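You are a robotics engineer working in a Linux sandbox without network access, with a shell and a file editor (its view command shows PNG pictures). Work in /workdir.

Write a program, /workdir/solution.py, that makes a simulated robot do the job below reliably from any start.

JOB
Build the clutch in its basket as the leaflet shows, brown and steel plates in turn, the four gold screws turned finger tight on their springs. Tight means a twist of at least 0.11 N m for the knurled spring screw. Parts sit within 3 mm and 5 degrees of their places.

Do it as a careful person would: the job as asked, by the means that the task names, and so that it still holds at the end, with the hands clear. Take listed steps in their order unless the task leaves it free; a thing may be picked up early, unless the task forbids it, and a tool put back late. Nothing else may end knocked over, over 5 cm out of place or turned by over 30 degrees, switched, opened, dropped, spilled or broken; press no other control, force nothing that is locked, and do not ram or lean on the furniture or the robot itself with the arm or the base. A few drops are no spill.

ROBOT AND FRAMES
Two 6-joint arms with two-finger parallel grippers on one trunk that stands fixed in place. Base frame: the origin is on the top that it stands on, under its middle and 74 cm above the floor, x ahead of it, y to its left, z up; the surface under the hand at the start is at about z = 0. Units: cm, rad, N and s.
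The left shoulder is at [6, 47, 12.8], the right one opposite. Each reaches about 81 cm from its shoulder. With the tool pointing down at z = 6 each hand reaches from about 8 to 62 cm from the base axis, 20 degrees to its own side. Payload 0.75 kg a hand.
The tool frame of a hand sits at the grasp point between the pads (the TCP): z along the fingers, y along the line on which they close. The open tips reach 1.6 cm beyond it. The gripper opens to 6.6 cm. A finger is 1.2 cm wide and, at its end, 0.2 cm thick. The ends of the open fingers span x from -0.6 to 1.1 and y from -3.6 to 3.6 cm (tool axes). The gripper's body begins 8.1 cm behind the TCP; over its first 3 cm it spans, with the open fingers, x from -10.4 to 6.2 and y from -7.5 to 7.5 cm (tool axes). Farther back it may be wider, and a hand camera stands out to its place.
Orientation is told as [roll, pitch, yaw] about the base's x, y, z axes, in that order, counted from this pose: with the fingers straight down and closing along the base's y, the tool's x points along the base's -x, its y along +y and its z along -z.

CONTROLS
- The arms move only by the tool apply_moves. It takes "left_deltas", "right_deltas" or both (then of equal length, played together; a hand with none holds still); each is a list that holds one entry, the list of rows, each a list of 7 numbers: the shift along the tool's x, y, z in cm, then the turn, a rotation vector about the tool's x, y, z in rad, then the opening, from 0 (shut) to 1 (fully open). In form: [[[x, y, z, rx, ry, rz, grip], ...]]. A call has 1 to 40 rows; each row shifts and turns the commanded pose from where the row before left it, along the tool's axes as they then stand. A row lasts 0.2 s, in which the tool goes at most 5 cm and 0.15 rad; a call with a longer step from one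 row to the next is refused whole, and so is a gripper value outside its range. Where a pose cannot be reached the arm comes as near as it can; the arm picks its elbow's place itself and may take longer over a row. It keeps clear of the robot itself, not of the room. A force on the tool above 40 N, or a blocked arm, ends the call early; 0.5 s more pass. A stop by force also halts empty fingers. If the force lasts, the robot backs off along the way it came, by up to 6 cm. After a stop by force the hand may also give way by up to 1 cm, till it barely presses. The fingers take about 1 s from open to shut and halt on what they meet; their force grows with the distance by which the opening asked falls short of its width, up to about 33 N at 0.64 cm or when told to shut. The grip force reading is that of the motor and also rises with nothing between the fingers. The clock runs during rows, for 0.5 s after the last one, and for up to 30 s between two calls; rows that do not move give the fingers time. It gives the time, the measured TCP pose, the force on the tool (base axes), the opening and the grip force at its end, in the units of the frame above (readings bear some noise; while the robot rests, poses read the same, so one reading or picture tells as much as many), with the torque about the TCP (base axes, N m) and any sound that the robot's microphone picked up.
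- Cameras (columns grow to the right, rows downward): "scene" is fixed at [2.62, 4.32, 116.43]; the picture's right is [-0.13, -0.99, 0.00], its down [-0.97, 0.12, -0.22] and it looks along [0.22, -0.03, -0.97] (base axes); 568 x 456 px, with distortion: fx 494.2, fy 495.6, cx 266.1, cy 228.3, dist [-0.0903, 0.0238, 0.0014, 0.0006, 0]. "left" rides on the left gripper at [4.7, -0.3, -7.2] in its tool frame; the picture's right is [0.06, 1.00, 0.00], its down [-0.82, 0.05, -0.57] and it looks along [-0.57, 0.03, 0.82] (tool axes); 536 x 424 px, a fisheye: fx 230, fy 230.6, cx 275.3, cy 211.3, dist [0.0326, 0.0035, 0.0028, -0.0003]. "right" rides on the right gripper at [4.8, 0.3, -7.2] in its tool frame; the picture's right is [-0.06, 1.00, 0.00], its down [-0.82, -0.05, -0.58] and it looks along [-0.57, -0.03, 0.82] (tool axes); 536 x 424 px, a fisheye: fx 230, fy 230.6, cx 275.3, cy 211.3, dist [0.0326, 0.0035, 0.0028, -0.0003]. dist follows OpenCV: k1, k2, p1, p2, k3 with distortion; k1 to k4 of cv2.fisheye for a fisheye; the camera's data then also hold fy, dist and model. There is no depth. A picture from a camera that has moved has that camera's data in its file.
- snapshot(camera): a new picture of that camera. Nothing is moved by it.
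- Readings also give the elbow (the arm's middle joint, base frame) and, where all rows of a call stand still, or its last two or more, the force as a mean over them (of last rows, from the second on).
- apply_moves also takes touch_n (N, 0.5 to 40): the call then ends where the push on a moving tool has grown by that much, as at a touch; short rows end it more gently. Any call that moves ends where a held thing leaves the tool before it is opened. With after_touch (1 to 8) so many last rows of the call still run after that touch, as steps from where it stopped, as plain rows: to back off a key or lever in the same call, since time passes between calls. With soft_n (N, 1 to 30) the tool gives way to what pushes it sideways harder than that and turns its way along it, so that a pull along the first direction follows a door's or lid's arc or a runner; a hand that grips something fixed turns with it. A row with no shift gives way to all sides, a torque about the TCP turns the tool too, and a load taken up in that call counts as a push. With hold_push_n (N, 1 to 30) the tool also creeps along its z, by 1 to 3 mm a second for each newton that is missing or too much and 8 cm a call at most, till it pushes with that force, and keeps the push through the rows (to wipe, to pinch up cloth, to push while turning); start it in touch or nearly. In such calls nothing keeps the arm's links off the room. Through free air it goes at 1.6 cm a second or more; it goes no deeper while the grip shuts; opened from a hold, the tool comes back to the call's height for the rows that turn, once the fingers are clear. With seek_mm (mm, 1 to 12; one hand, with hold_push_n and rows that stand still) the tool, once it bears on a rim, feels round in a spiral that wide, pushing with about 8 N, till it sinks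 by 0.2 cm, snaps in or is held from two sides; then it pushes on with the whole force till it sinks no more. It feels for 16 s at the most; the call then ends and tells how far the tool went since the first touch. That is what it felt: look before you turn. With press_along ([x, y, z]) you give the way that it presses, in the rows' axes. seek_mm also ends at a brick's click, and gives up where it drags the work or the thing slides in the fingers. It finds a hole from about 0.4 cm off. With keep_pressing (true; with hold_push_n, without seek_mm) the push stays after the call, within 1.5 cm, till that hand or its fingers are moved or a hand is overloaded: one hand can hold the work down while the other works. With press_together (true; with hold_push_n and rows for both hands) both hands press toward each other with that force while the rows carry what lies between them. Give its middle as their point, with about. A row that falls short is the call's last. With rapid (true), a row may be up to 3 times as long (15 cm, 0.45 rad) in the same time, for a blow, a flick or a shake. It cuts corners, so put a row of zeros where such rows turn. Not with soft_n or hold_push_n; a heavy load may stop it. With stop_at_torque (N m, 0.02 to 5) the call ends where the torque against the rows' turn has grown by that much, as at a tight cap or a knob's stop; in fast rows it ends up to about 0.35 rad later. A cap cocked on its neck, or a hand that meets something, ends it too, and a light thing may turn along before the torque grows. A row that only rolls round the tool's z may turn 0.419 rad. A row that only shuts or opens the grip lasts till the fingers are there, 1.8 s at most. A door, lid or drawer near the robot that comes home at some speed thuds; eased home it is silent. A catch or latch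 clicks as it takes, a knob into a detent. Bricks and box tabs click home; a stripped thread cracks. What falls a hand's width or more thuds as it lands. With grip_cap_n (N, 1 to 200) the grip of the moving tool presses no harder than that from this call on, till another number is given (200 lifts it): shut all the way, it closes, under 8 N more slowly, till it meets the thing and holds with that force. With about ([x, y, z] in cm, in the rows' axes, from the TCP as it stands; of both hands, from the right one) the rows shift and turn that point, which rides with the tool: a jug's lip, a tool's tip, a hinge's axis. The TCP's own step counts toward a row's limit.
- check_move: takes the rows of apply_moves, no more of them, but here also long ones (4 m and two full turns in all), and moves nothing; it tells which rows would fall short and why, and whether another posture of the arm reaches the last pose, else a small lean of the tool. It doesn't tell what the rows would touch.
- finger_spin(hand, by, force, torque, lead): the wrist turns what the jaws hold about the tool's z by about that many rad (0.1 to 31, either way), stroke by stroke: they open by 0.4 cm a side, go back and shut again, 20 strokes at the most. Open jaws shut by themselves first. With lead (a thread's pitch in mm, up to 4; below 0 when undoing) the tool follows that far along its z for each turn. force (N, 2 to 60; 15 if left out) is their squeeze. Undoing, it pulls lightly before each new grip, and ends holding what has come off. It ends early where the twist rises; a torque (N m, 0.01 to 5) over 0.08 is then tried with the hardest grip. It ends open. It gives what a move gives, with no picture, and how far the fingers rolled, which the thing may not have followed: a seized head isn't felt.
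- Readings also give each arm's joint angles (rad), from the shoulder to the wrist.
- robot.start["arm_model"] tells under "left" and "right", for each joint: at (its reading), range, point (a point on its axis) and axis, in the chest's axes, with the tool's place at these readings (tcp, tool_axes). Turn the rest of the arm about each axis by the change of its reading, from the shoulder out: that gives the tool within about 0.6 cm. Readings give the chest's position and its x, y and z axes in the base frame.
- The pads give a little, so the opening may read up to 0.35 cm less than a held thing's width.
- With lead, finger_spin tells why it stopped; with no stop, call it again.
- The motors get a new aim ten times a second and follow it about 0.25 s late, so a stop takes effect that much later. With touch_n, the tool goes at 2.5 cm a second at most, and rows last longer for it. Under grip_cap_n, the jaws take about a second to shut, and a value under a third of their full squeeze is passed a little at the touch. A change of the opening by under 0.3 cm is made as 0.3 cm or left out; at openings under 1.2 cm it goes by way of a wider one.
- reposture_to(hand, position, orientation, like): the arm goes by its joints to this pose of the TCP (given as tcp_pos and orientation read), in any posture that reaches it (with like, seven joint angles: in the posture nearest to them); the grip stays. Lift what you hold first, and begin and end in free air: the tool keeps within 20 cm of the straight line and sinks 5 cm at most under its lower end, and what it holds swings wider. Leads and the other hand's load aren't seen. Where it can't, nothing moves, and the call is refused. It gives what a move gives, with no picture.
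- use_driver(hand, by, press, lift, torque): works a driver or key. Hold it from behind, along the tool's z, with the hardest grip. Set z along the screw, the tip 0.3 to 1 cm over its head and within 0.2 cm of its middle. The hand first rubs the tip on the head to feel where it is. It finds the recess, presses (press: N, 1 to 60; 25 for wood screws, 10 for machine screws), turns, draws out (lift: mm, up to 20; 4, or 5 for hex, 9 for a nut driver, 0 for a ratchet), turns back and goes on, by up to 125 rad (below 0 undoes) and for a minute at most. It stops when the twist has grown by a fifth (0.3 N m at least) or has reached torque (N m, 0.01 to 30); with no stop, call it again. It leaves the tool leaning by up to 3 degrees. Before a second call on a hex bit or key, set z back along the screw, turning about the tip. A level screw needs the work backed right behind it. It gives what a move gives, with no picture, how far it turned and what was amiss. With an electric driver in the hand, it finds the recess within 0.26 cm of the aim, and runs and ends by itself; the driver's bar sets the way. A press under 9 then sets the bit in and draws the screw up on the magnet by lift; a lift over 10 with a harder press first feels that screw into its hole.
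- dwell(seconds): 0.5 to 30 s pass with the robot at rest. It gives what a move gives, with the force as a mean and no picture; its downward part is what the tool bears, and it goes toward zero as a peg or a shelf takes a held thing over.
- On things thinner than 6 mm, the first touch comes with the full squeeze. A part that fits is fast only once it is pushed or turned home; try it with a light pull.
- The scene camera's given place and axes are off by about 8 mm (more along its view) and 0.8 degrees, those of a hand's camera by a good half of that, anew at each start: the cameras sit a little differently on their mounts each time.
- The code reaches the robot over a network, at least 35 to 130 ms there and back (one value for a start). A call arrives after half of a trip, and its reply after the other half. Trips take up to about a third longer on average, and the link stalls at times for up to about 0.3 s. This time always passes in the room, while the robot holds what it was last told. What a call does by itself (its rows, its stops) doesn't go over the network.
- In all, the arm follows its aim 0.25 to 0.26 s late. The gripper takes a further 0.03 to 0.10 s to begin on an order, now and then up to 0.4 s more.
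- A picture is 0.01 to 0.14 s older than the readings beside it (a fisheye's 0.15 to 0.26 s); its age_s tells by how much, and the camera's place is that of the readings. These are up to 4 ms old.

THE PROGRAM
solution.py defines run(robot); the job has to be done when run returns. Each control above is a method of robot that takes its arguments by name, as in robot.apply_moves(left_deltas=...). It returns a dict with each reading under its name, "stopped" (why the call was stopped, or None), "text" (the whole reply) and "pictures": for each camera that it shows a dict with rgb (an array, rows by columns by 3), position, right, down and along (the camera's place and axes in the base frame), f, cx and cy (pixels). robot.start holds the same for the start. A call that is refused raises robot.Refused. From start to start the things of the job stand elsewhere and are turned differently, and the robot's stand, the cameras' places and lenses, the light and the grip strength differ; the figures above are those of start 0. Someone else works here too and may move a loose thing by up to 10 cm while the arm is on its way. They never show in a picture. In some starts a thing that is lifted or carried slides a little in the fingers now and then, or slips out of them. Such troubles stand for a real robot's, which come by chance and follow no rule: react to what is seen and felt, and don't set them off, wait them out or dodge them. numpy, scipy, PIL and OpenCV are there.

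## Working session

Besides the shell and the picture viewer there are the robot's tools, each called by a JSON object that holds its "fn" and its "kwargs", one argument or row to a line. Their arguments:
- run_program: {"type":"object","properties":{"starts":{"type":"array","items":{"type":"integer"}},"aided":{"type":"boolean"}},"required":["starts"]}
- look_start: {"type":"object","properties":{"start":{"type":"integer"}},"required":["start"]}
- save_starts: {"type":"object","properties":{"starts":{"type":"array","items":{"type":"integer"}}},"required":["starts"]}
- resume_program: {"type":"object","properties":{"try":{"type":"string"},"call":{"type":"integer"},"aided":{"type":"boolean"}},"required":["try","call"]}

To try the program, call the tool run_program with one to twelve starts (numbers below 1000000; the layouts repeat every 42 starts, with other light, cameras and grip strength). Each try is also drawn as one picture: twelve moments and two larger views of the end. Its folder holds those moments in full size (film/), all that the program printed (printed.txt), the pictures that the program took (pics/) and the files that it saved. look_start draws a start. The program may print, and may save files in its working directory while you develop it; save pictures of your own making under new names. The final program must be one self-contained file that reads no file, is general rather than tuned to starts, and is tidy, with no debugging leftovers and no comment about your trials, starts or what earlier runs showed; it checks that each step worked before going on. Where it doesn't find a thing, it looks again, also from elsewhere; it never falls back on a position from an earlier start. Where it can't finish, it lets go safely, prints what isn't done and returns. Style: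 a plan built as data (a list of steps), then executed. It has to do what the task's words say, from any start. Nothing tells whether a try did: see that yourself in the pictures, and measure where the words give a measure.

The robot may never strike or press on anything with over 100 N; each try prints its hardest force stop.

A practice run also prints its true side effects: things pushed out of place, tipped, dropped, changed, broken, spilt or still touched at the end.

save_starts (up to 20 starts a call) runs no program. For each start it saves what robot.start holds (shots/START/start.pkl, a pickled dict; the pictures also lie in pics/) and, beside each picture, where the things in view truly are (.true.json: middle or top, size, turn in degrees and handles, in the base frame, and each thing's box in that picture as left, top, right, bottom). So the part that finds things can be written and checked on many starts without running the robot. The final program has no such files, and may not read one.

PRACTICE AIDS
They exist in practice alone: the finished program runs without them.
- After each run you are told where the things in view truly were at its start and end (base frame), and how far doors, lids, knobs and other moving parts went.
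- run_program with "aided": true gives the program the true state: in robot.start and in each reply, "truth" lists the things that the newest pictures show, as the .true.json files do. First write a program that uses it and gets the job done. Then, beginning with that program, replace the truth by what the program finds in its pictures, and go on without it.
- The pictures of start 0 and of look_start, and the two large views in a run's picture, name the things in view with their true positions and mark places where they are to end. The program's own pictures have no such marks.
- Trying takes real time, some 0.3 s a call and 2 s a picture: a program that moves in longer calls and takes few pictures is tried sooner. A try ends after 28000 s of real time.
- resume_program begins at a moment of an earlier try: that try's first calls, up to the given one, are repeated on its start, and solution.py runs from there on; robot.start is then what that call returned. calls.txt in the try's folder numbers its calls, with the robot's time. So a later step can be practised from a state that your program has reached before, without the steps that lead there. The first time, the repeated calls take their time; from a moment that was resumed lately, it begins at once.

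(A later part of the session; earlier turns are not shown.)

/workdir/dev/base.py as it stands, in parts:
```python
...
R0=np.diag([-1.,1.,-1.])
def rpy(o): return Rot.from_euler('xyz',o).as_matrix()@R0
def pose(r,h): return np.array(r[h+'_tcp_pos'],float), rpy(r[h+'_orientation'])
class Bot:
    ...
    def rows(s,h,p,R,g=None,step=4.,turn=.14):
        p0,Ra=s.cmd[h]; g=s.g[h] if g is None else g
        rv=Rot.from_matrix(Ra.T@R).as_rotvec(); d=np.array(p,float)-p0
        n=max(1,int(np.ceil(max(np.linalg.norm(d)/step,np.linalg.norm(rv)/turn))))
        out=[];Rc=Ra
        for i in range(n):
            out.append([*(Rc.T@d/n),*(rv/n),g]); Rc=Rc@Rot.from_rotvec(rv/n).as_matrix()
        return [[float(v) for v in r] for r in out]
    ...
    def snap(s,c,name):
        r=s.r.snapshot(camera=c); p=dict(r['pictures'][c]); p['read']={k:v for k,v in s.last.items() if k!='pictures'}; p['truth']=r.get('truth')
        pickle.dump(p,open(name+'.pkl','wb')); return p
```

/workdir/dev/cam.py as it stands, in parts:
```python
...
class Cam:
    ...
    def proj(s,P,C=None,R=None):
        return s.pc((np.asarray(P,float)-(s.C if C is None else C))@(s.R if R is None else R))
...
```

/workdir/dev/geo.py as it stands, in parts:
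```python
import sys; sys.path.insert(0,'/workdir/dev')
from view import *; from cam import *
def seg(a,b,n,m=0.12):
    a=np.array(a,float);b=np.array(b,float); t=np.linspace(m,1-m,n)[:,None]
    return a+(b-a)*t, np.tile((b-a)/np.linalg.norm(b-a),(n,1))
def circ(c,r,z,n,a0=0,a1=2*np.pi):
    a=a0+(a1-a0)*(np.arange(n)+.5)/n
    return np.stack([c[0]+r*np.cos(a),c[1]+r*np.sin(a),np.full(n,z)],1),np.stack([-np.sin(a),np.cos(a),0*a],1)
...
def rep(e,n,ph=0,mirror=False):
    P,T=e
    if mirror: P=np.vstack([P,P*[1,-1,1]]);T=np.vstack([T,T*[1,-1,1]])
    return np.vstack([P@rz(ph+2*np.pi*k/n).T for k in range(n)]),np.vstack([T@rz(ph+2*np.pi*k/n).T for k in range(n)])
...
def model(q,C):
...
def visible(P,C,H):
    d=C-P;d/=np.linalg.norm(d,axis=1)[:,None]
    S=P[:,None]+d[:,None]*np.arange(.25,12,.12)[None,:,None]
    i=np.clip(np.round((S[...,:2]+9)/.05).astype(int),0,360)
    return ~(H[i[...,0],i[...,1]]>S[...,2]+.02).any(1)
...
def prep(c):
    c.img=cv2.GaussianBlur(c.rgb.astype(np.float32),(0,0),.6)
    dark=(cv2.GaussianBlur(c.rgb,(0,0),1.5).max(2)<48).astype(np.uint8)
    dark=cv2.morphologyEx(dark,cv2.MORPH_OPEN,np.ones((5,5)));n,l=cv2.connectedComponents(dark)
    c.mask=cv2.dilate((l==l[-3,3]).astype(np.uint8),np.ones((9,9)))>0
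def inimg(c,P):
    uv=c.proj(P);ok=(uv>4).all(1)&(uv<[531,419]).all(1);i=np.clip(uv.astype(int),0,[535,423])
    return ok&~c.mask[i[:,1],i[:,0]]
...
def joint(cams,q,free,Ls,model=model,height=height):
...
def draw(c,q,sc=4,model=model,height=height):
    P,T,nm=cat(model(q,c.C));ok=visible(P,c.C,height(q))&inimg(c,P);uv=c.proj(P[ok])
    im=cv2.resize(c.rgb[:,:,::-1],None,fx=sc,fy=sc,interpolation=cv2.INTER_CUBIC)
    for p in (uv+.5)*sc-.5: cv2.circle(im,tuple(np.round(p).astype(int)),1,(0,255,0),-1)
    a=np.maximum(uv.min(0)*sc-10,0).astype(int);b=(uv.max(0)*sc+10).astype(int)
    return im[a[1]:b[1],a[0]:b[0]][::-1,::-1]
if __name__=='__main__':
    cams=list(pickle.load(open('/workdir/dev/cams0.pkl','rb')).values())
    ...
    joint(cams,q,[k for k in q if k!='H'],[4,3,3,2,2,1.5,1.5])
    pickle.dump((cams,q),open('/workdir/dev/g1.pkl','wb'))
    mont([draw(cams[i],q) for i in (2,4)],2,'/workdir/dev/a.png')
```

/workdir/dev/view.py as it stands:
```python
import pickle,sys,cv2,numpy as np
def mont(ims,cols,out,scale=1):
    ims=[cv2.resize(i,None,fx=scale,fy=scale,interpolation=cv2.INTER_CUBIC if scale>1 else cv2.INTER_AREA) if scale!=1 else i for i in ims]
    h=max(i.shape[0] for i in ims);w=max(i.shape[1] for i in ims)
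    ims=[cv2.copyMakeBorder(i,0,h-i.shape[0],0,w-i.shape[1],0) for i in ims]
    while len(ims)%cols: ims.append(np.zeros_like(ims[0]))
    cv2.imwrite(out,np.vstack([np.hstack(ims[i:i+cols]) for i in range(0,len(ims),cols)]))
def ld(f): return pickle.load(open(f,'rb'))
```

```bash
cd /workdir; cat > dev/geo2.py <<'E'
import sys; sys.path.insert(0,'/workdir/dev')
import geo
from geo import *
def model2(q,C):
    E=model(q,C)
    S=q['S'];E['blue']=rep(seg((S,-S,q['H']),(S,S,q['H']),30,.02),4)
    ph=np.pi/8;d=np.array([np.cos(ph),np.sin(ph),0]);t=np.array([np.sin(ph+q['ba']*0-.13),-np.cos(ph-.13),0])
    v=d*q['br']+[0,0,q['bz']]
    E['btop']=rep(seg(v,v+1.4*np.array([np.sin(ph-q['ba']),-np.cos(ph-q['ba']),0]),4),8,mirror=True)
    E['bslot']=rep(seg((q['bx'],q['sw'],q['kz']),(q['bx'],q['sw'],5.8),4),8,mirror=True)
    c=np.array([28.5-q['cx'],-19-q['cy']])
    E['so']=circ(c,5.5,1.5,60);E['so2']=circ(c+[0,-16],5.5,1.5,40)
    a=np.arange(6)*np.pi/3
    P,T=rep(circ((0,0),q['si'],1.5,6,-.33,.33),6);E['si']=P+[*c,0],T
    P,T=rep(seg((q['st'],-.4,1.5),(q['st'],.4,1.5),3),6,np.pi/6);E['st']=P+[*c,0],T
    P,T=rep(seg((q['st'],q['stw'],1.5),(q['si']-.03,q['stw'],1.5),2,.3),6,np.pi/6,True);E['stw']=P+[*c,0],T
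    c=np.array([28.5-q['cx'],19-q['cy']])
    P,T=rep(seg((6.3,-.4,1.55),(6.3,.4,1.55),3),8);E['bt']=P+[*c,0],T
    P,T=rep(seg((5.7,q['btw'],1.55),(6.3,q['btw'],1.55),3,.2),8,0,True);E['btw']=P+[*c,0],T
    return E
def height2(q):
    g=np.arange(-9,9.001,.05);X,Y=np.meshgrid(g,g,indexing='ij');r=np.hypot(X,Y);a=np.arctan2(Y,X)
    H=np.where(np.maximum(abs(X),abs(Y))<q['S'],q['H'],0.)
    H[r<7]=2.6;H[r<q['kr']]=q['kz'];H[r<q['fr']]=q['fz']
    s8=abs(r*np.sin((a+np.pi/8)%(np.pi/4)-np.pi/8));s6=abs(r*np.sin(a%(np.pi/3)-np.pi/6))
    H[(r>q['br']-.5)&(r<q['br']-.05)&(s8>q['sw'])]=q['bz']
    H[(r>q['hi'])&((r<q['hg'])|((r<q['lv'])&(s6>.7)))]=q['hz']
    H[r<q['nr']*.9]=q['nz'];H[r<q['cr']]=q['cz']
    H[np.hypot(abs(X)-q['po'],abs(Y)-q['po'])<q['pr']]=q['pcz']
    return ndi.grey_erosion(H,size=3)
def bluefit(c,q):
    f=c.rgb.astype(np.float32);b=cv2.GaussianBlur(np.clip((f[...,2]-f[...,0])/(f[...,2]+f[...,0]+10),-.15,.15),(0,0),1)
    for L in (25,15,8,4):
        P,T=model2(q,c.C)['blue'];ok=visible(P,c.C,height2(q))&inimg(c,P);P=P[ok];T=T[ok]
        uv=c.proj(P);n=c.proj(P+np.cross(T,[0,0,1])*.01)-uv;t=c.proj(P+T*.01)-uv;t/=np.linalg.norm(t,axis=1)[:,None];nn=t[:,::-1]*[1,-1];n=nn*np.sign((nn*n).sum(1))[:,None]
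        s=np.arange(-L,L+.1);g=(uv[:,None]+n[:,None]*s[None,:,None]).astype(np.float32);pr=cv2.remap(b,g[...,0],g[...,1],1)
        G=pr[:,:-3]-pr[:,3:];j=G.argmax(1);ok=G.max(1)>.18;m=(uv+n*(s[j]+1.5)[:,None])[ok];P=P[ok];n=n[ok]
        x=least_squares(lambda x:np.r_[((c.proj(P,c.C+x[:3],Rot.from_rotvec(x[3:]).as_matrix()@c.R)-m)*n).sum(1),x[:3]*1,x[3:]*30],np.zeros(6),loss='cauchy',f_scale=L/5).x
        c.C=c.C+x[:3];c.R=Rot.from_rotvec(x[3:]).as_matrix()@c.R
def load(f,q):
    c=LC(f);prep(c);c.C=c.C+[-.5-33,.5,.7];c.R=Rot.from_rotvec(np.radians([.1,-.75,-1.9])).as_matrix()@c.R;bluefit(c,q);return c
if __name__=='__main__':
    cams,q=pickle.load(open('/workdir/dev/g1.pkl','rb'))
    for k in q:
        if k!='H': q[k]=1.2+(q[k]-1.2)*1.0625 if k[-1]=='z' else q[k]*1.0625
    for c in cams: c.C=(c.C-[0,0,1.2])*1.0625+[0,0,1.2]
    q.update(S=8.5,cx=33,cy=0,si=4.4,st=4.05,stw=.5,btw=.6,ba=.12,bx=6.2,bz=6.7,br=6.2)
    cams+=[load(f'/workdir/runs/006_start0/g{k}.pkl',q) for k in list(range(14))+[15,16]]
    joint(cams,q,['S','cx','cy','bz','br'],[4,3],model2,height2)
    joint(cams,q,[k for k in q if k not in('H','by','bx')],[3,2,2,1.5],model2,height2)
    pickle.dump((cams,q),open('/workdir/dev/g2.pkl','wb'))
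    for c in cams: print(c.C0,(c.C+[q['cx'],q['cy'],0]-c.C0).round(2),np.degrees(Rot.from_matrix(c.R@c.R0.T).as_rotvec()).round(2))
E
time python3 dev/geo2.py; python3 - <<'E'
import sys; sys.path.insert(0,'/workdir/dev')
from geo2 import *
cams,q=pickle.load(open('/workdir/dev/g2.pkl','rb'))
m=lambda q,C:{k:v for k,v in model2(q,C).items() if k not in('so','so2','si','st','stw','bt','btw')}
mont([draw(cams[i],q,4,m,height2) for i in (4,20)],2,'/workdir/dev/a.png')
E
```

```text
{'blue': (1585, 0.16), 'boss': (322, 0.2), 'bslot': (854, 1.16), 'bt': (323, 0.82), 'btop': (1101, 0.17), 'btw': (644, 0.74), 'chole': (252, 0.44), 'fl': (809, 0.65), 'hgr': (312, 0.41), 'hin': (792, 0.32), 'kfl': (354, 0.42), 'lobe': (835, 0.19), 'nut': (317, 0.26), 'phole': (939, 0.43), 'prim': (1086, 0.45), 'pside': (838, 0.34), 'si': (593, 0.67), 'so': (920, 0.29), 'so2': (351, 0.28), 'st': (296, 0.93), 'stw': (354, 0.29), 'wash': (615, 0.23)}
{'H': 1.2, 'bo': 7.38, 'wr': 0.598, 'wz': 1.473, 'po': 1.905, 'pz': 9.123, 'phr': 0.288, 'pr': 0.552, 'pcz': 9.064, 'bz': 6.879, 'br': 6.1, 'bx': 6.2, 'by': 1.97, 'sw': 0.732, 'hz': 6.384, 'hi': 3.346, 'hg': 3.727, 'lv': 4.064, 'lx': 3.848, 'ly': 1.362, 'fz': 4.558, 'fr': 5.478, 'cz': 5.757, 'cr': 0.887, 'chr': 0.501, 'nz': 5.37, 'nr': 1.389, 'kz': 4.277, 'kr': 6.079, 'S': 8.487, 'cx': 32.98, 'cy': 0.052, 'si': 4.4, 'st': 4.05, 'stw': 0.5, 'btw': 0.6, 'ba': 0.12}
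{'blue': (1584, 0.17), 'boss': (316, 0.14), 'bslot': (675, 0.81), 'bt': (311, 0.23), 'btop': (1078, 0.13), 'btw': (640, 0.2), 'chole': (245, 0.42), 'fl': (822, 0.23), 'hgr': (293, 0.31), 'hin': (777, 0.24), 'kfl': (343, 0.38), 'lobe': (820, 0.16), 'nut': (313, 0.23), 'phole': (930, 0.36), 'prim': (1011, 0.28), 'pside': (801, 0.28), 'si': (580, 0.36), 'so': (879, 0.33), 'so2': (354, 0.23), 'st': (288, 0.26), 'stw': (348, 0.24), 'wash': (609, 0.17)}
{'H': 1.2, 'bo': 7.373, 'wr': 0.604, 'wz': 1.364, 'po': 1.901, 'pz': 9.034, 'phr': 0.284, 'pr': 0.547, 'pcz': 8.963, 'bz': 6.803, 'br': 6.087, 'bx': 6.2, 'by': 1.97, 'sw': 0.813, 'hz': 6.285, 'hi': 3.339, 'hg': 3.728, 'lv': 4.058, 'lx': 3.846, 'ly': 1.334, 'fz': 4.713, 'fr': 5.373, 'cz': 5.665, 'cr': 0.883, 'chr': 0.496, 'nz': 5.266, 'nr': 1.391, 'kz': 4.201, 'kr': 6.065, 'S': 8.45, 'cx': 32.98, 'cy': -0.034, 'si': 4.312, 'st': 3.928, 'stw': 0.503, 'btw': 0.602, 'ba': 0.112}
[28.36  0.08 23.38] [-0.56  0.32  0.91] [-0.05 -0.82 -2.11]
[28.51  0.33 17.6 ] [-0.56  0.5   1.05] [ 0.07 -0.85 -1.97]
[33.09  0.11 18.38] [-1.15  0.54  0.74] [ 0.03 -0.9  -1.92]
[23.31  0.6  17.45] [-0.11  0.54  0.83] [ 0.17 -0.88 -1.96]
[22.5   0.39 15.24] [-0.89  0.59  0.79] [ 1.53  0.28 -1.63]
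[23.14 -5.65 17.65] [-0.5   0.57  0.81] [ 0.02 -0.73 -1.94]
[25.35 -8.04 31.25] [-0.35  0.2   0.84] [-0.12 -0.8  -2.16]
[28.18 -9.49 23.9 ] [-0.72  0.7   1.47] [-0.22 -0.76 -1.98]
[26.06  1.73 26.53] [-0.6   0.42  0.85] [ 0.12 -0.75 -2.31]
[ 33.28 -18.89  20.93] [-0.43  0.11  1.02] [-0.3  -0.78 -2.4 ]
[33.39 -9.35 19.38] [-0.52 -0.57  0.92] [ 0.02 -0.83 -1.98]
[30.22 -7.77 19.39] [-0.61  0.12  0.82] [-0.03 -0.88 -1.03]
[30.56 -0.95 19.36] [-0.3   0.61  0.82] [ 0.01 -0.85 -1.19]
[33.86 -1.33 18.57] [0.02 0.58 0.91] [ 0.03 -0.86 -1.29]
[27.39 -3.94 15.93] [-0.73  0.59  0.76] [ 0.95 -0.57 -2.38]
[22.58 -4.06 12.93] [-1.06  0.75  0.52] [ 1.8  -0.14 -1.3 ]
[34.28 -3.98 19.6 ] [-0.33  0.46  0.68] [-0.99 -1.34 -2.25]
[35.36 -3.92 17.41] [-0.66  0.51  0.82] [-0.1  -0.5  -1.95]
[29.26 -7.91 17.53] [0.02 0.93 0.95] [-0.05 -0.86 -1.95]
[ 33.48 -22.92  17.98] [-0.39  0.83  1.22] [-1.18 -0.72 -2.27]
[ 33.48 -22.79   9.67] [-0.64  0.55  0.51] [-0.77 -0.89 -0.56]
[ 33.45 -23.62  21.07] [-0.47  0.83  0.9 ] [-0.62 -0.69 -1.41]
real	0m38.175s
user	0m39.783s
sys	0m0.584s
```

View /workdir/dev/a.png

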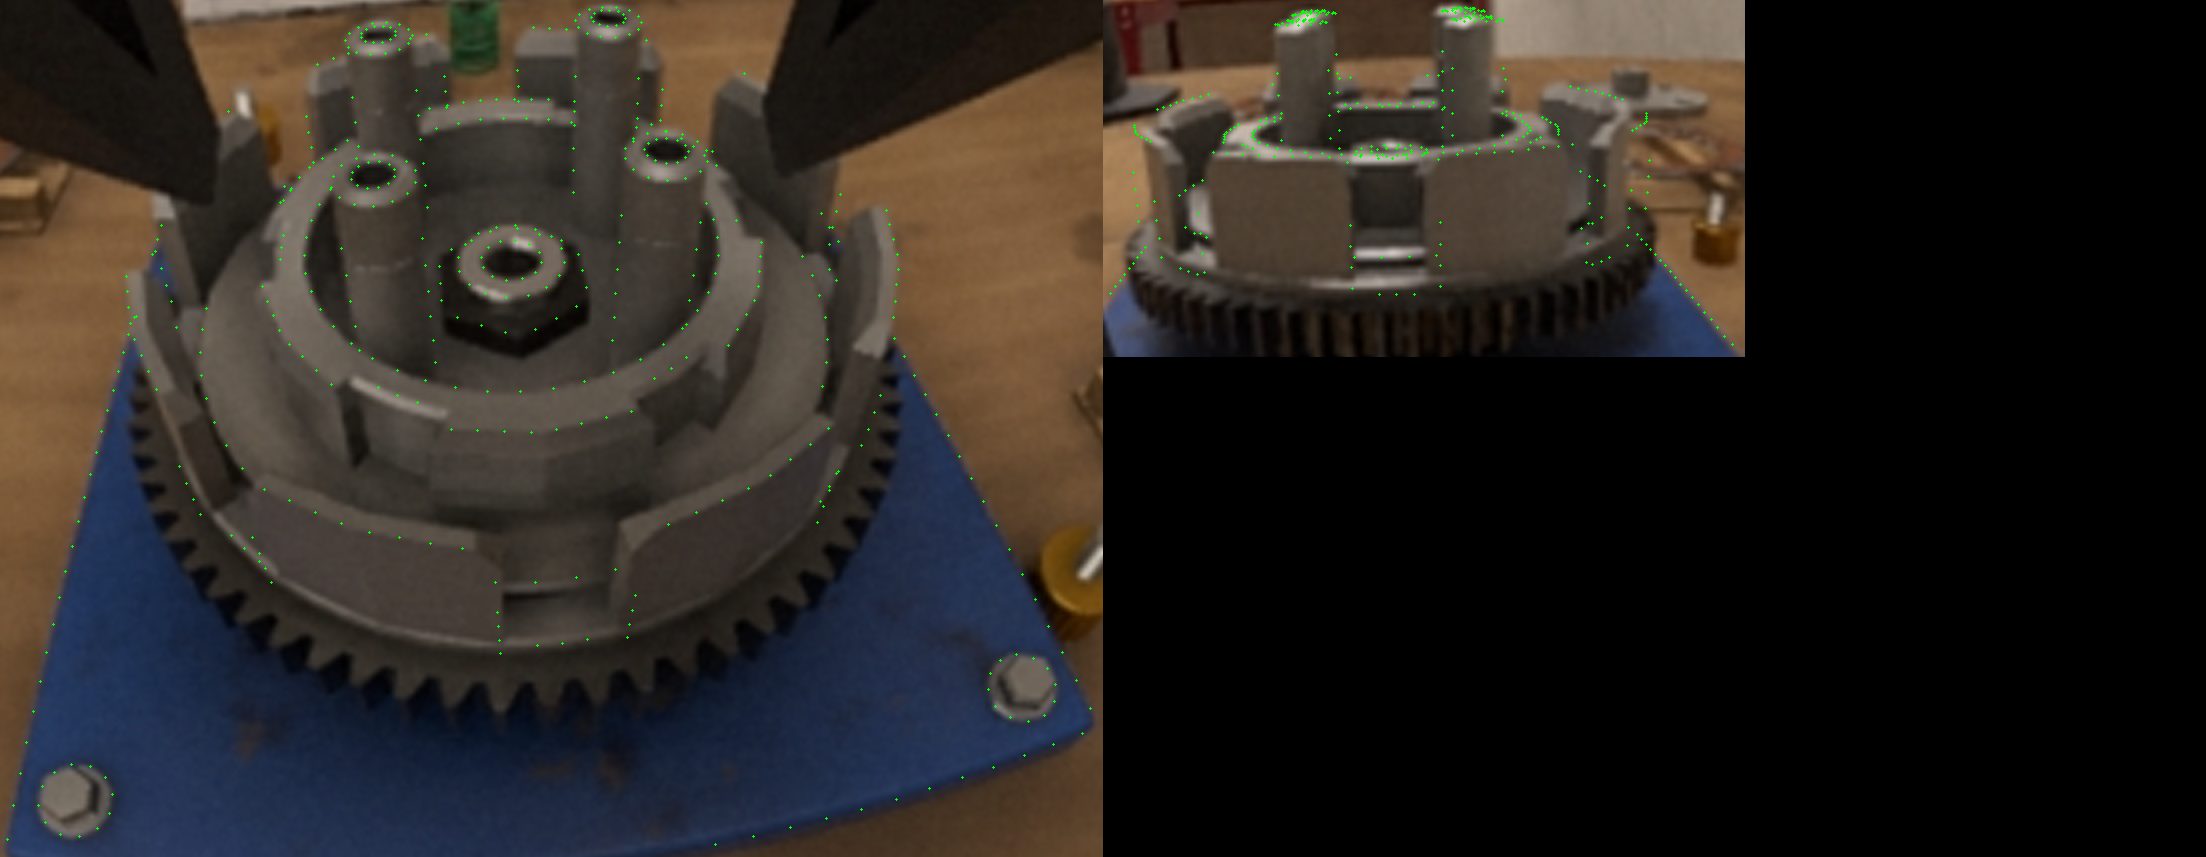

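```bash
cd /workdir; cat > dev/steps.py <<'E'
import sys; sys.path.insert(0,'/workdir/dev')
from geo2 import *
from base import *
import io,contextlib
cams,q=pickle.load(open('/workdir/dev/g2.pkl','rb'))
m=lambda q,C:{k:v for k,v in model2(q,C).items() if k in('blue','wash','btop','hin','lobe','boss','nut','fl')}
H=height2(q)
out=[]
for n in [f'c{k}' for k in range(60)]+[f'd{j}{a}' for j in range(6) for a in 'ab']:
    c=load(f'/workdir/runs/006_start0/{n}.pkl',q)
    with contextlib.redirect_stdout(io.StringIO()): joint([c],q,[],[3,1.5],m,lambda q:H)
    r=c.p['read'];p,R=pose(r,'right');loc=c.R0.T@(p-c.C0);tp=c.C+[33,0,0]+c.R@loc
    print(n,p,(tp-p).round(2),np.degrees(Rot.from_matrix(c.R@c.R0.T).as_rotvec()).round(2),np.array(r['right_joint angles'])[[0,1,3,4,5,6]])
    out.append((n,p,tp,c.R,c.R0,r))
pickle.dump(out,open('/workdir/dev/steps.pkl','wb'))
E
python3 dev/steps.py | tr -s ' '
```

```text
c0 [34.13 -4.61 14.18] [-0.46 0.33 0.83] [ 0.02 -0.94 -1.93] [0.984 0.555 1.049 0.002 1.536 0.983]
c1 [34.23 -4.46 14.22] [-0.44 0.35 0.86] [ 0.05 -0.93 -1.93] [0.984 0.564 1.033 0.002 1.545 0.983]
c2 [34.49 -4.38 14.15] [-0.54 0.32 0.84] [-0.02 -0.9 -1.9 ] [0.981 0.574 1.018 0.002 1.55 0.977]
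c3 [34.74 -4.29 14.22] [-0.53 0.36 0.83] [ 0.02 -0.91 -1.91] [0.977 0.583 1.002 0.002 1.559 0.974]
c4 [35.08 -4.33 14.23] [-0.51 0.35 0.87] [ 0.02 -0.92 -1.92] [0.972 0.59 0.988 0.002 1.564 0.969]
c5 [35.1 -4.31 14.23] [-0.45 0.34 0.88] [ 0.03 -0.92 -1.97] [0.972 0.59 0.988 0.002 1.564 0.969]
c6 [35.05 -4.42 13.8 ] [-0.42 0.39 0.97] [ 0.08 -0.95 -1.85] [0.972 0.59 1.004 0.002 1.553 0.97 ]
c7 [34.75 -4.36 13.52] [-0.39 0.33 0.87] [ 0.03 -0.91 -1.98] [0.977 0.59 1.012 0.002 1.548 0.974]
c8 [34.44 -4.44 13.28] [-0.38 0.41 0.9 ] [-0.04 -0.88 -1.92] [0.981 0.583 1.031 0.002 1.541 0.979]
c9 [34.17 -4.42 13.29] [-0.41 0.36 0.87] [-0.01 -0.91 -1.93] [0.986 0.578 1.042 0.002 1.536 0.984]
c10 [33.9 -4.39 13.27] [-0.38 0.35 0.81] [-0.01 -0.89 -1.93] [0.99 0.571 1.052 0.002 1.532 0.99 ]
c11 [33.46 -4.35 13.2 ] [-0.32 0.35 0.83] [ 0.03 -0.9 -1.99] [0.998 0.565 1.066 0.002 1.525 0.997]
c12 [33.27 -4.43 13.29] [-0.36 0.33 0.85] [ 0. -0.9 -1.93] [1. 0.555 1.079 0.002 1.522 1. ]
c13 [32.93 -4.39 13.26] [-0.38 0.38 0.87] [ 0.02 -0.93 -1.95] [1.007 0.55 1.087 0.002 1.517 1.005]
c14 [32.62 -4.4 13.35] [-0.33 0.39 0.86] [ 0.05 -0.93 -1.95] [1.011 0.541 1.1 0.002 1.513 1.009]
c15 [32.61 -4.42 13.36] [-0.41 0.37 0.87] [ 0.07 -0.93 -1.9 ] [1.011 0.541 1.1 0.002 1.515 1.009]
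c16 [32.61 -4.39 13.61] [-0.44 0.39 0.84] [ 0.05 -0.91 -1.94] [1.011 0.541 1.093 0.002 1.52 1.009]
c17 [32.84 -4.37 13.86] [-0.51 0.38 0.78] [ 0.04 -0.89 -1.94] [1.007 0.541 1.084 0.002 1.524 1.004]
c18 [33.2 -4.38 14.25] [-0.5 0.38 0.82] [ 0.01 -0.88 -1.89] [1.002 0.543 1.07 0.002 1.531 0.998]
c19 [33.47 -4.46 14.18] [-0.52 0.42 0.86] [ 0.04 -0.87 -1.85] [0.997 0.546 1.063 0.002 1.532 0.993]
c20 [33.64 -4.23 14.23] [-0.48 0.3 0.91] [ 0.05 -0.9 -1.93] [0.997 0.557 1.045 0.002 1.539 0.993]
c21 [33.78 -4.01 14.2 ] [-0.46 0.33 0.85] [ 0.03 -0.86 -1.93] [0.997 0.571 1.025 0.002 1.548 0.993]
c22 [33.91 -3.82 14.25] [-0.45 0.32 0.84] [ 0.05 -0.92 -1.9 ] [0.997 0.579 1.004 0.002 1.557 0.995]
c23 [33.96 -3.52 14.28] [-0.48 0.33 0.86] [ 0.04 -0.89 -1.92] [0.998 0.592 0.983 0.002 1.566 0.998]
c24 [33.91 -3.19 14.17] [-0.44 0.29 0.87] [ 0.03 -0.88 -2.01] [1.004 0.604 0.965 0.002 1.573 1.002]
c25 [33.94 -3.14 14.19] [-0.46 0.32 0.84] [-0. -0.85 -1.96] [1.004 0.604 0.965 0.003 1.571 1.002]
c26 [33.83 -3.3 13.72] [-0.45 0.39 0.99] [ 0.17 -1.02 -1.97] [1.004 0.604 0.981 0.003 1.562 1.002]
c27 [33.73 -3.53 13.21] [-0.43 0.42 0.85] [ 0.03 -0.92 -1.93] [1.004 0.602 1.002 0. 1.555 1.002]
c28 [33.61 -3.74 13.2 ] [-0.39 0.44 0.88] [ 0.02 -0.89 -1.94] [1.002 0.59 1.021 0. 1.545 1.002]
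c29 [33.54 -3.97 13.25] [-0.45 0.4 0.84] [ 0.03 -0.91 -1.89] [1.002 0.578 1.04 0. 1.538 0.998]
c30 [33.53 -4.31 13.26] [-0.44 0.41 0.87] [ 0.05 -0.94 -1.89] [0.998 0.567 1.059 0. 1.531 0.995]
c31 [33.6 -4.7 13.33] [-0.45 0.42 0.85] [ 0.01 -0.92 -1.87] [0.993 0.553 1.079 0. 1.524 0.991]
c32 [33.55 -4.92 13.3 ] [-0.45 0.39 0.87] [ 0.01 -0.91 -1.87] [0.991 0.545 1.096 0. 1.515 0.99 ]
c33 [33.62 -5.23 13.33] [-0.46 0.47 0.86] [ 0. -0.94 -1.92] [0.986 0.536 1.112 0. 1.51 0.984]
c34 [33.59 -5.51 13.35] [-0.42 0.44 0.84] [-0. -0.92 -1.86] [0.984 0.525 1.127 0. 1.503 0.981]
c35 [33.58 -5.57 13.36] [-0.43 0.4 0.83] [-0. -0.96 -1.89] [0.984 0.525 1.127 0. 1.506 0.981]
c36 [33.67 -5.42 13.77] [-0.45 0.35 0.81] [-0.05 -0.9 -1.9 ] [0.984 0.525 1.114 0. 1.513 0.981]
c37 [33.8 -5.24 14.25] [-0.43 0.35 0.84] [ 0.05 -0.9 -1.89] [0.984 0.527 1.094 0. 1.522 0.981]
c38 [33.95 -4.96 14.22] [-0.44 0.3 0.86] [ 0.03 -0.92 -1.91] [0.984 0.541 1.073 0. 1.529 0.984]
c39 [33.95 -4.64 14.25] [-0.46 0.29 0.89] [ 0.02 -0.92 -1.95] [0.988 0.55 1.054 0. 1.536 0.988]
c40 [33.95 -4.61 14.37] [-0.45 0.36 0.84] [ 0.05 -0.95 -1.93] [0.988 0.553 1.045 0. 1.546 0.988]
c41 [33.92 -4.65 14.52] [-0.42 0.37 0.85] [ 0.06 -0.95 -1.93] [0.988 0.553 1.04 0. 1.553 0.988]
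c42 [33.9 -4.64 14.74] [-0.45 0.37 0.78] [ 0.06 -0.97 -1.93] [0.988 0.553 1.031 0. 1.562 0.988]
c43 [33.93 -4.62 15.14] [-0.44 0.38 0.82] [ 0.09 -0.98 -1.95] [0.988 0.555 1.019 0. 1.573 0.988]
c44 [33.9 -4.6 15.44] [-0.45 0.36 0.84] [ 0.09 -0.98 -1.94] [0.99 0.555 1.009 0. 1.583 0.99 ]
c45 [33.95 -4.5 15.46] [-0.48 0.33 0.84] [-0.06 -0.84 -1.96] [0.99 0.555 1.009 0. 1.578 0.99 ]
c46 [34.02 -4.42 15.35] [-0.45 0.33 0.85] [ 0.06 -0.92 -1.96] [0.99 0.555 1.011 0. 1.569 0.99 ]
c47 [34. -4.39 15.03] [-0.44 0.37 0.91] [ 0.06 -0.91 -1.97] [0.99 0.555 1.023 0. 1.56 0.99 ]
c48 [34.04 -4.37 14.82] [-0.47 0.36 0.91] [ 0.04 -0.9 -1.96] [0.99 0.555 1.028 0. 1.552 0.99 ]
c49 [34.01 -4.38 14.46] [-0.45 0.35 0.88] [ 0.06 -0.9 -1.94] [0.99 0.555 1.04 0. 1.539 0.99 ]
c50 [34.02 -4.4 14.14] [-0.45 0.37 0.95] [ 0.04 -0.91 -1.93] [0.99 0.555 1.052 0. 1.529 0.99 ]
c51 [34. -4.39 13.88] [-0.42 0.38 1.01] [ 0.13 -0.93 -1.92] [0.99 0.555 1.059 0. 1.52 0.99 ]
c52 [34.04 -4.36 13.7 ] [-0.45 0.36 0.87] [ 0.04 -0.88 -1.9 ] [0.99 0.555 1.066 0. 1.511 0.99 ]
c53 [34.03 -4.36 13.43] [-0.45 0.37 0.88] [ 0.05 -0.85 -1.9 ] [0.99 0.555 1.073 0. 1.503 0.99 ]
c54 [33.99 -4.42 13.09] [-0.44 0.35 0.88] [ 0.05 -0.9 -1.87] [0.99 0.555 1.086 0. 1.492 0.99 ]
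c55 [33.92 -4.49 13.08] [-0.45 0.36 0.85] [ 0.03 -0.89 -1.91] [0.99 0.555 1.086 0. 1.499 0.99 ]
c56 [33.83 -4.6 13.11] [-0.44 0.36 0.85] [ 0.02 -0.91 -1.89] [0.99 0.555 1.084 0. 1.506 0.99 ]
c57 [33.82 -4.64 13.32] [-0.46 0.36 0.83] [ 0.01 -0.94 -1.92] [0.99 0.555 1.077 0. 1.517 0.99 ]
c58 [33.83 -4.61 13.59] [-0.44 0.38 0.86] [ 0.03 -0.91 -1.91] [0.99 0.555 1.068 0. 1.525 0.99 ]
c59 [33.84 -4.61 13.83] [-0.41 0.37 0.84] [-0.01 -0.92 -1.92] [0.99 0.557 1.059 0. 1.532 0.99 ]
d0a [34.07 -4.39 13.26] [0.25 0.24 0.74] [-0.08 -0.82 -2.35] [0.99 0.576 1.044 0. 1.536 0.983]
d0b [33.81 -4.43 13.63] [-0.44 0.37 0.86] [ 0.01 -0.91 -1.91] [0.991 0.565 1.051 0. 1.536 0.991]
d1a [33.64 -4.55 14.22] [-1. 0.44 0.83] [ 0.07 -0.9 -1.56] [ 0.995 0.548 1.061 -0.002 1.534 0.998]
d1b [33.8 -4.34 13.91] [-0.44 0.35 0.85] [ 0.09 -0.95 -1.93] [ 0.995 0.562 1.047 -0.002 1.538 0.993]
d2a [33.9 -3.86 13.49] [-0.59 0.92 0.83] [ 0.01 -0.92 -1.6 ] [ 0.998 0.59 1.012 -0.002 1.553 0.998]
d2b [33.78 -4.32 13.63] [-0.43 0.37 0.86] [ 0.01 -0.94 -1.92] [ 0.995 0.569 1.044 -0.002 1.539 0.993]
d3a [33.78 -4.45 14.31] [-0.26 -0.21 0.8 ] [ 0.02 -0.9 -2.19] [ 0.993 0.553 1.047 -0.002 1.541 0.99 ]
d3b [33.91 -4.31 13.63] [-0.44 0.36 0.85] [ 0.01 -0.9 -1.91] [ 0.991 0.569 1.044 -0.002 1.538 0.99 ]
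d4a [33.94 -4.3 13.78] [-0.49 0.33 1.06] [-0.09 -0.83 -1.92] [ 0.991 0.569 1.038 -0.002 1.539 0.991]
d4b [33.8 -4.4 13.63] [-0.44 0.37 0.86] [ 0. -0.92 -1.93] [ 0.993 0.567 1.047 -0.002 1.539 0.993]
d5a [33.78 -4.43 13.46] [-0.43 0.36 0.35] [ 0.1 -0.97 -1.91] [ 0.993 0.567 1.052 -0.002 1.536 0.993]
d5b [33.75 -4.34 13.99] [-0.47 0.37 0.83] [ 0.06 -0.93 -1.91] [ 0.995 0.56 1.047 -0.002 1.539 0.995]
```

```bash
cd /workdir
python3 - <<'E'
import sys; sys.path.insert(0,'/workdir/dev')
from view import *
L=lambda n: (255*(ld(f'/workdir/runs/006_start0/{n}.pkl')['rgb'][::-1,::-1,::-1]/255.)**.55).astype(np.uint8)
mont([L(n) for n in ('f100','f30','f0','h0','h1','h2')],3,'/workdir/dev/a.png',1.2)
E
```

```text
(no output)
```

View /workdir/dev/a.png

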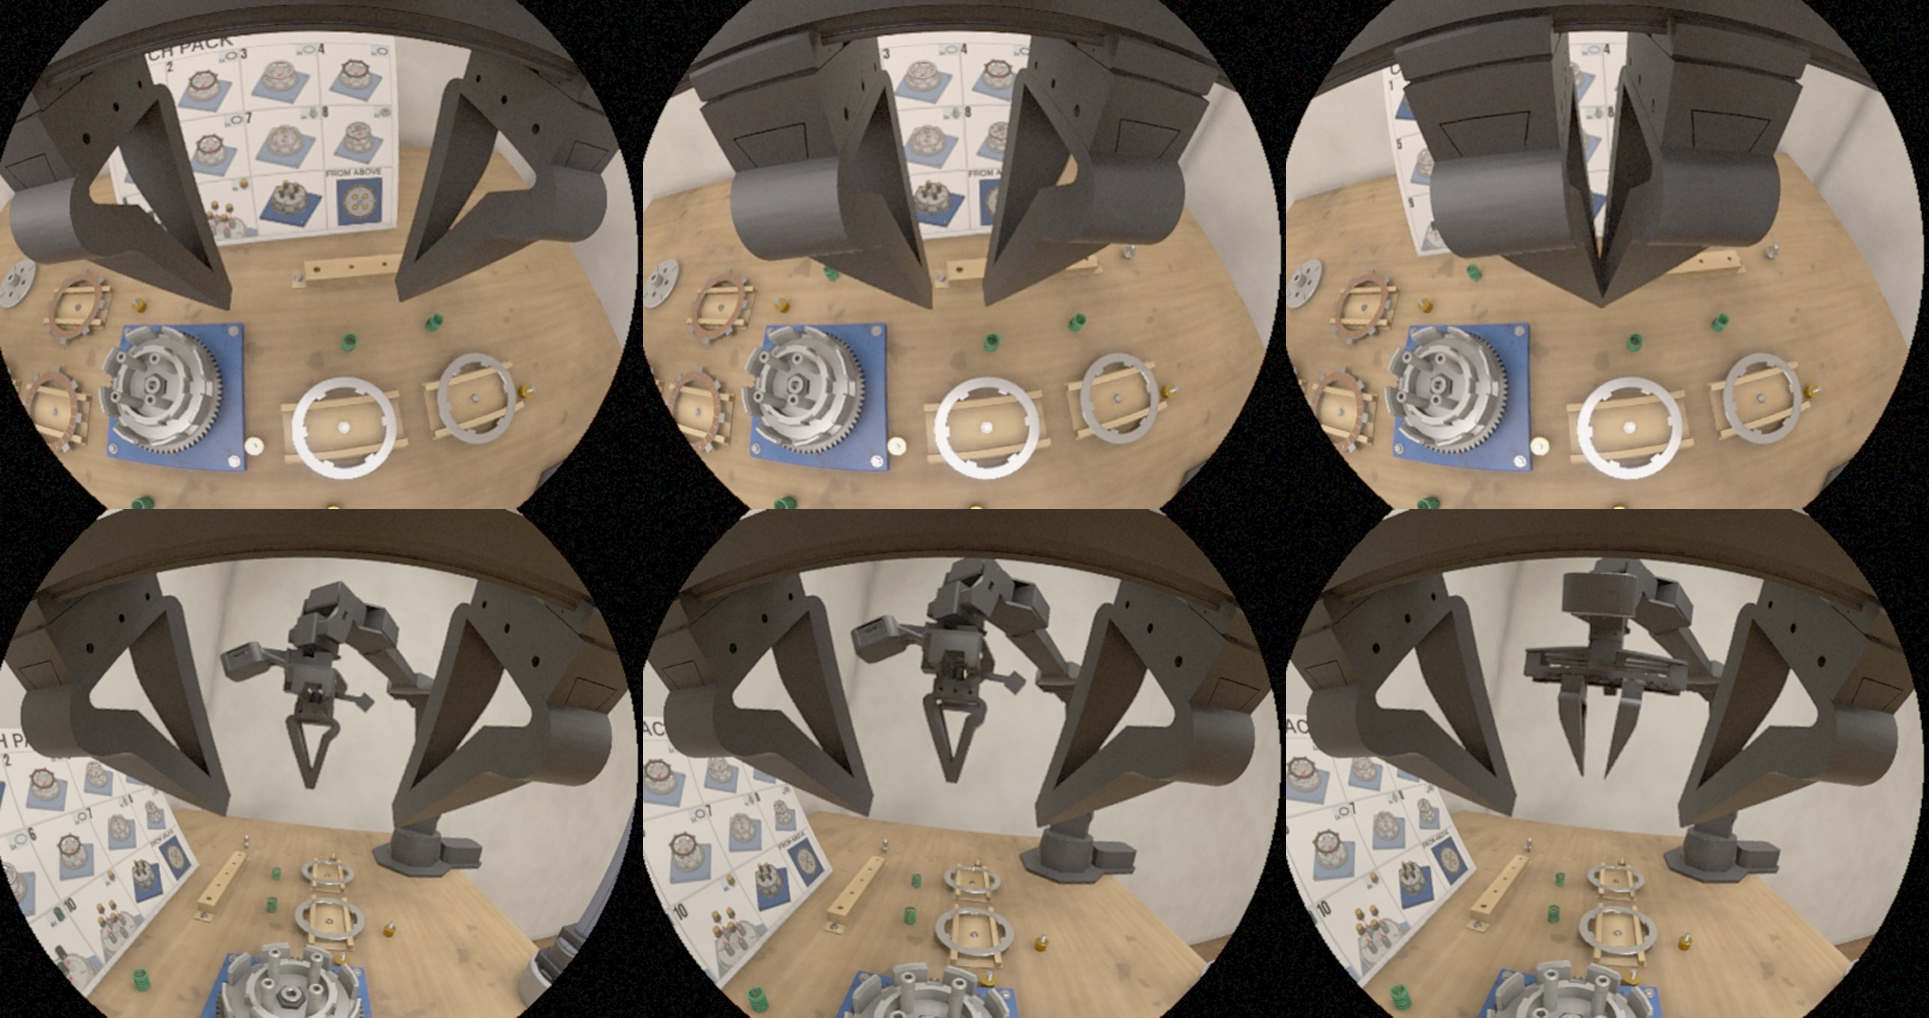

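```bash
cd /workdir
cat > dev/kin.py <<'E'
IDX=[0,1,3,4,5,6]
def rot(v):
    return cv2.Rodrigues(np.asarray(v,float))[0]
def rvec(R): return Rot.from_matrix(R).as_rotvec()
class Kin:
    def __init__(s,start,h):
        m=start['arm_model'][h]; o=np.array([0,0,12.8])
        s.q0=np.array(m['at'])[IDX]; s.lim=np.array(m['range'])[IDX]; s.P=np.array(m['point'])[IDX]+o
        s.A=np.array(m['axis'])[IDX]; s.A/=np.linalg.norm(s.A,axis=1)[:,None]
        s.p=np.array(m['tcp'])+o; u,_,v=np.linalg.svd(np.array(m['tool_axes']).T); s.R=u@v
    def fk(s,q,full=False):
        R=np.eye(3);t=np.zeros(3);Ps=[];As=[]
        for P,A,d in zip(s.P,s.A,q-s.q0):
            Ps.append(R@P+t);As.append(R@A);E=rot(A*d);t=t+R@(P-E@P);R=R@E
        p=R@s.p+t
        if full: return p,R@s.R,np.array(Ps),np.array(As)
        return p,R@s.R
    def jac(s,q):
        p,R,P,A=s.fk(q,True); return p,R,np.vstack([np.cross(A,p-P).T,A.T])
    def ik(s,p,R,q):
        q=np.array(q,float)
        for _ in range(40):
            a,B,J=s.jac(q);e=np.r_[p-a,rvec(R@B.T)*20];J[3:]*=20
            if abs(e).max()<1e-4: return q if ((q>s.lim[:,0]+.03)&(q<s.lim[:,1]-.03)).all() and q[2]>.35 else None
            d=np.linalg.solve(J.T@J+1e-3*np.eye(6),J.T@e);q+=d*min(1,.4/abs(d).max())
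        return None
def joints(r,h): return np.array(r[h+'_joint angles'])[IDX]
E
cat dev/base.py dev/kin.py > solution.py; cat >> solution.py <<'E'
def look_pose(C,T,az):
    # tool pose whose camera is at C, with T about 20 deg above the optical axis
    pass
def run(robot):
    b=Bot(robot); K={h:Kin(robot.start,h) for h in('left','right')}; log=[]
    rng=np.random.default_rng(1)
    T=robot.start['truth']; br=[t['centre'] for t in T if 'brown' in t['name']]
    O=np.array([min(t[0] for t in br)+4.5,min(t[1] for t in br)-19,0])
    U={h:joints(robot.start,h) for h in K}
    def jgo(h,q,g=1.):
        n=int(np.ceil(max(abs(q-U[h]).max()/.07,1))); rows=[]
        for i in range(1,n+1):
            p,R=K[h].fk(U[h]+(q-U[h])*i/n); rows+=b.rows(h,p,R,g); b.cmd[h]=(p,R)
        rows+=[[0,0,0,0,0,0,g]]*2
        for i in range(0,len(rows),40): b.last=robot.apply_moves(**{h+'_deltas':[rows[i:i+40]]})
        log.append((h,U[h].copy(),q.copy(),{k:v for k,v in b.last.items() if k not in('pictures','truth')})); U[h]=q.copy()
        if b.last['stopped'] or abs(joints(b.last,h)-q).max()>.06: print('odd',h,q,joints(b.last,h),b.last['stopped'])
    def go(h,p,R,g=1.):
        q=K[h].ik(np.array(p,float),R,U[h]); assert q is not None,(h,p); jgo(h,q,g)
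    def clear(h,q):
        for t in np.linspace(0,1,12):
            p,R=K[h].fk(U[h]+(q-U[h])*t)
            for c in [(0,0,1.6),(6.2,7.5,-8),(6.2,-7.5,-8),(-10.4,7.5,-8),(-10.4,-7.5,-8)]:
                w=p+R@c
                if w[2]<(11 if np.hypot(*(w-O)[:2])<12 else 5) or (w[0]>O[0]+19+w[2]*.3) or np.hypot(*w[:2])<12: return False
        return True
    for h,s in(('left',1),('right',-1)): go(h,[22,s*45,25],rpy([0,0,0]))
    for h,s in(('right',-1),('left',1)):
        k=0
        for g in (1,.7,.45,.25,.1,0.,1):
            jgo(h,U[h],g); b.snap(h,f'{h}_f{int(g*100)}')
        while k<28:
            p=O+[rng.uniform(-16,14),s*rng.uniform(-4,32),rng.uniform(7,24)]
            tilt=rng.uniform(0,.9) if k%2 else 0; az=rng.uniform(-np.pi,np.pi)
            R=rot(tilt*np.array([np.cos(az),np.sin(az),0]))@rpy([0,0,rng.uniform(-np.pi,np.pi)])
            C=p+R@[4.7,0,-7.2]; d=R.T@(O+[0,0,3]-C); d/=np.linalg.norm(d)
            ang=np.degrees(np.arctan2(d[0],d[2]))
            if not(-28<ang<-2) or abs(d[1])>.7 or (R@d)[2]>-.5: continue
            q=K[h].ik(p,R,np.r_[U[h][:3],0,1.5,0])
            if q is None or q[4]<.3 or not clear(h,q): continue
            jgo(h,q); b.snap(h,f'{h}_k{k}'); k+=1
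        go(h,[O[0]-5,O[1]+s*20,22],rpy([0,0,0]))
        go(h,[22,s*45,25],rpy([0,0,0]))
    pickle.dump((log,O,robot.start['arm_model']),open('log.pkl','wb'))
E
```

```text
(no output)
```

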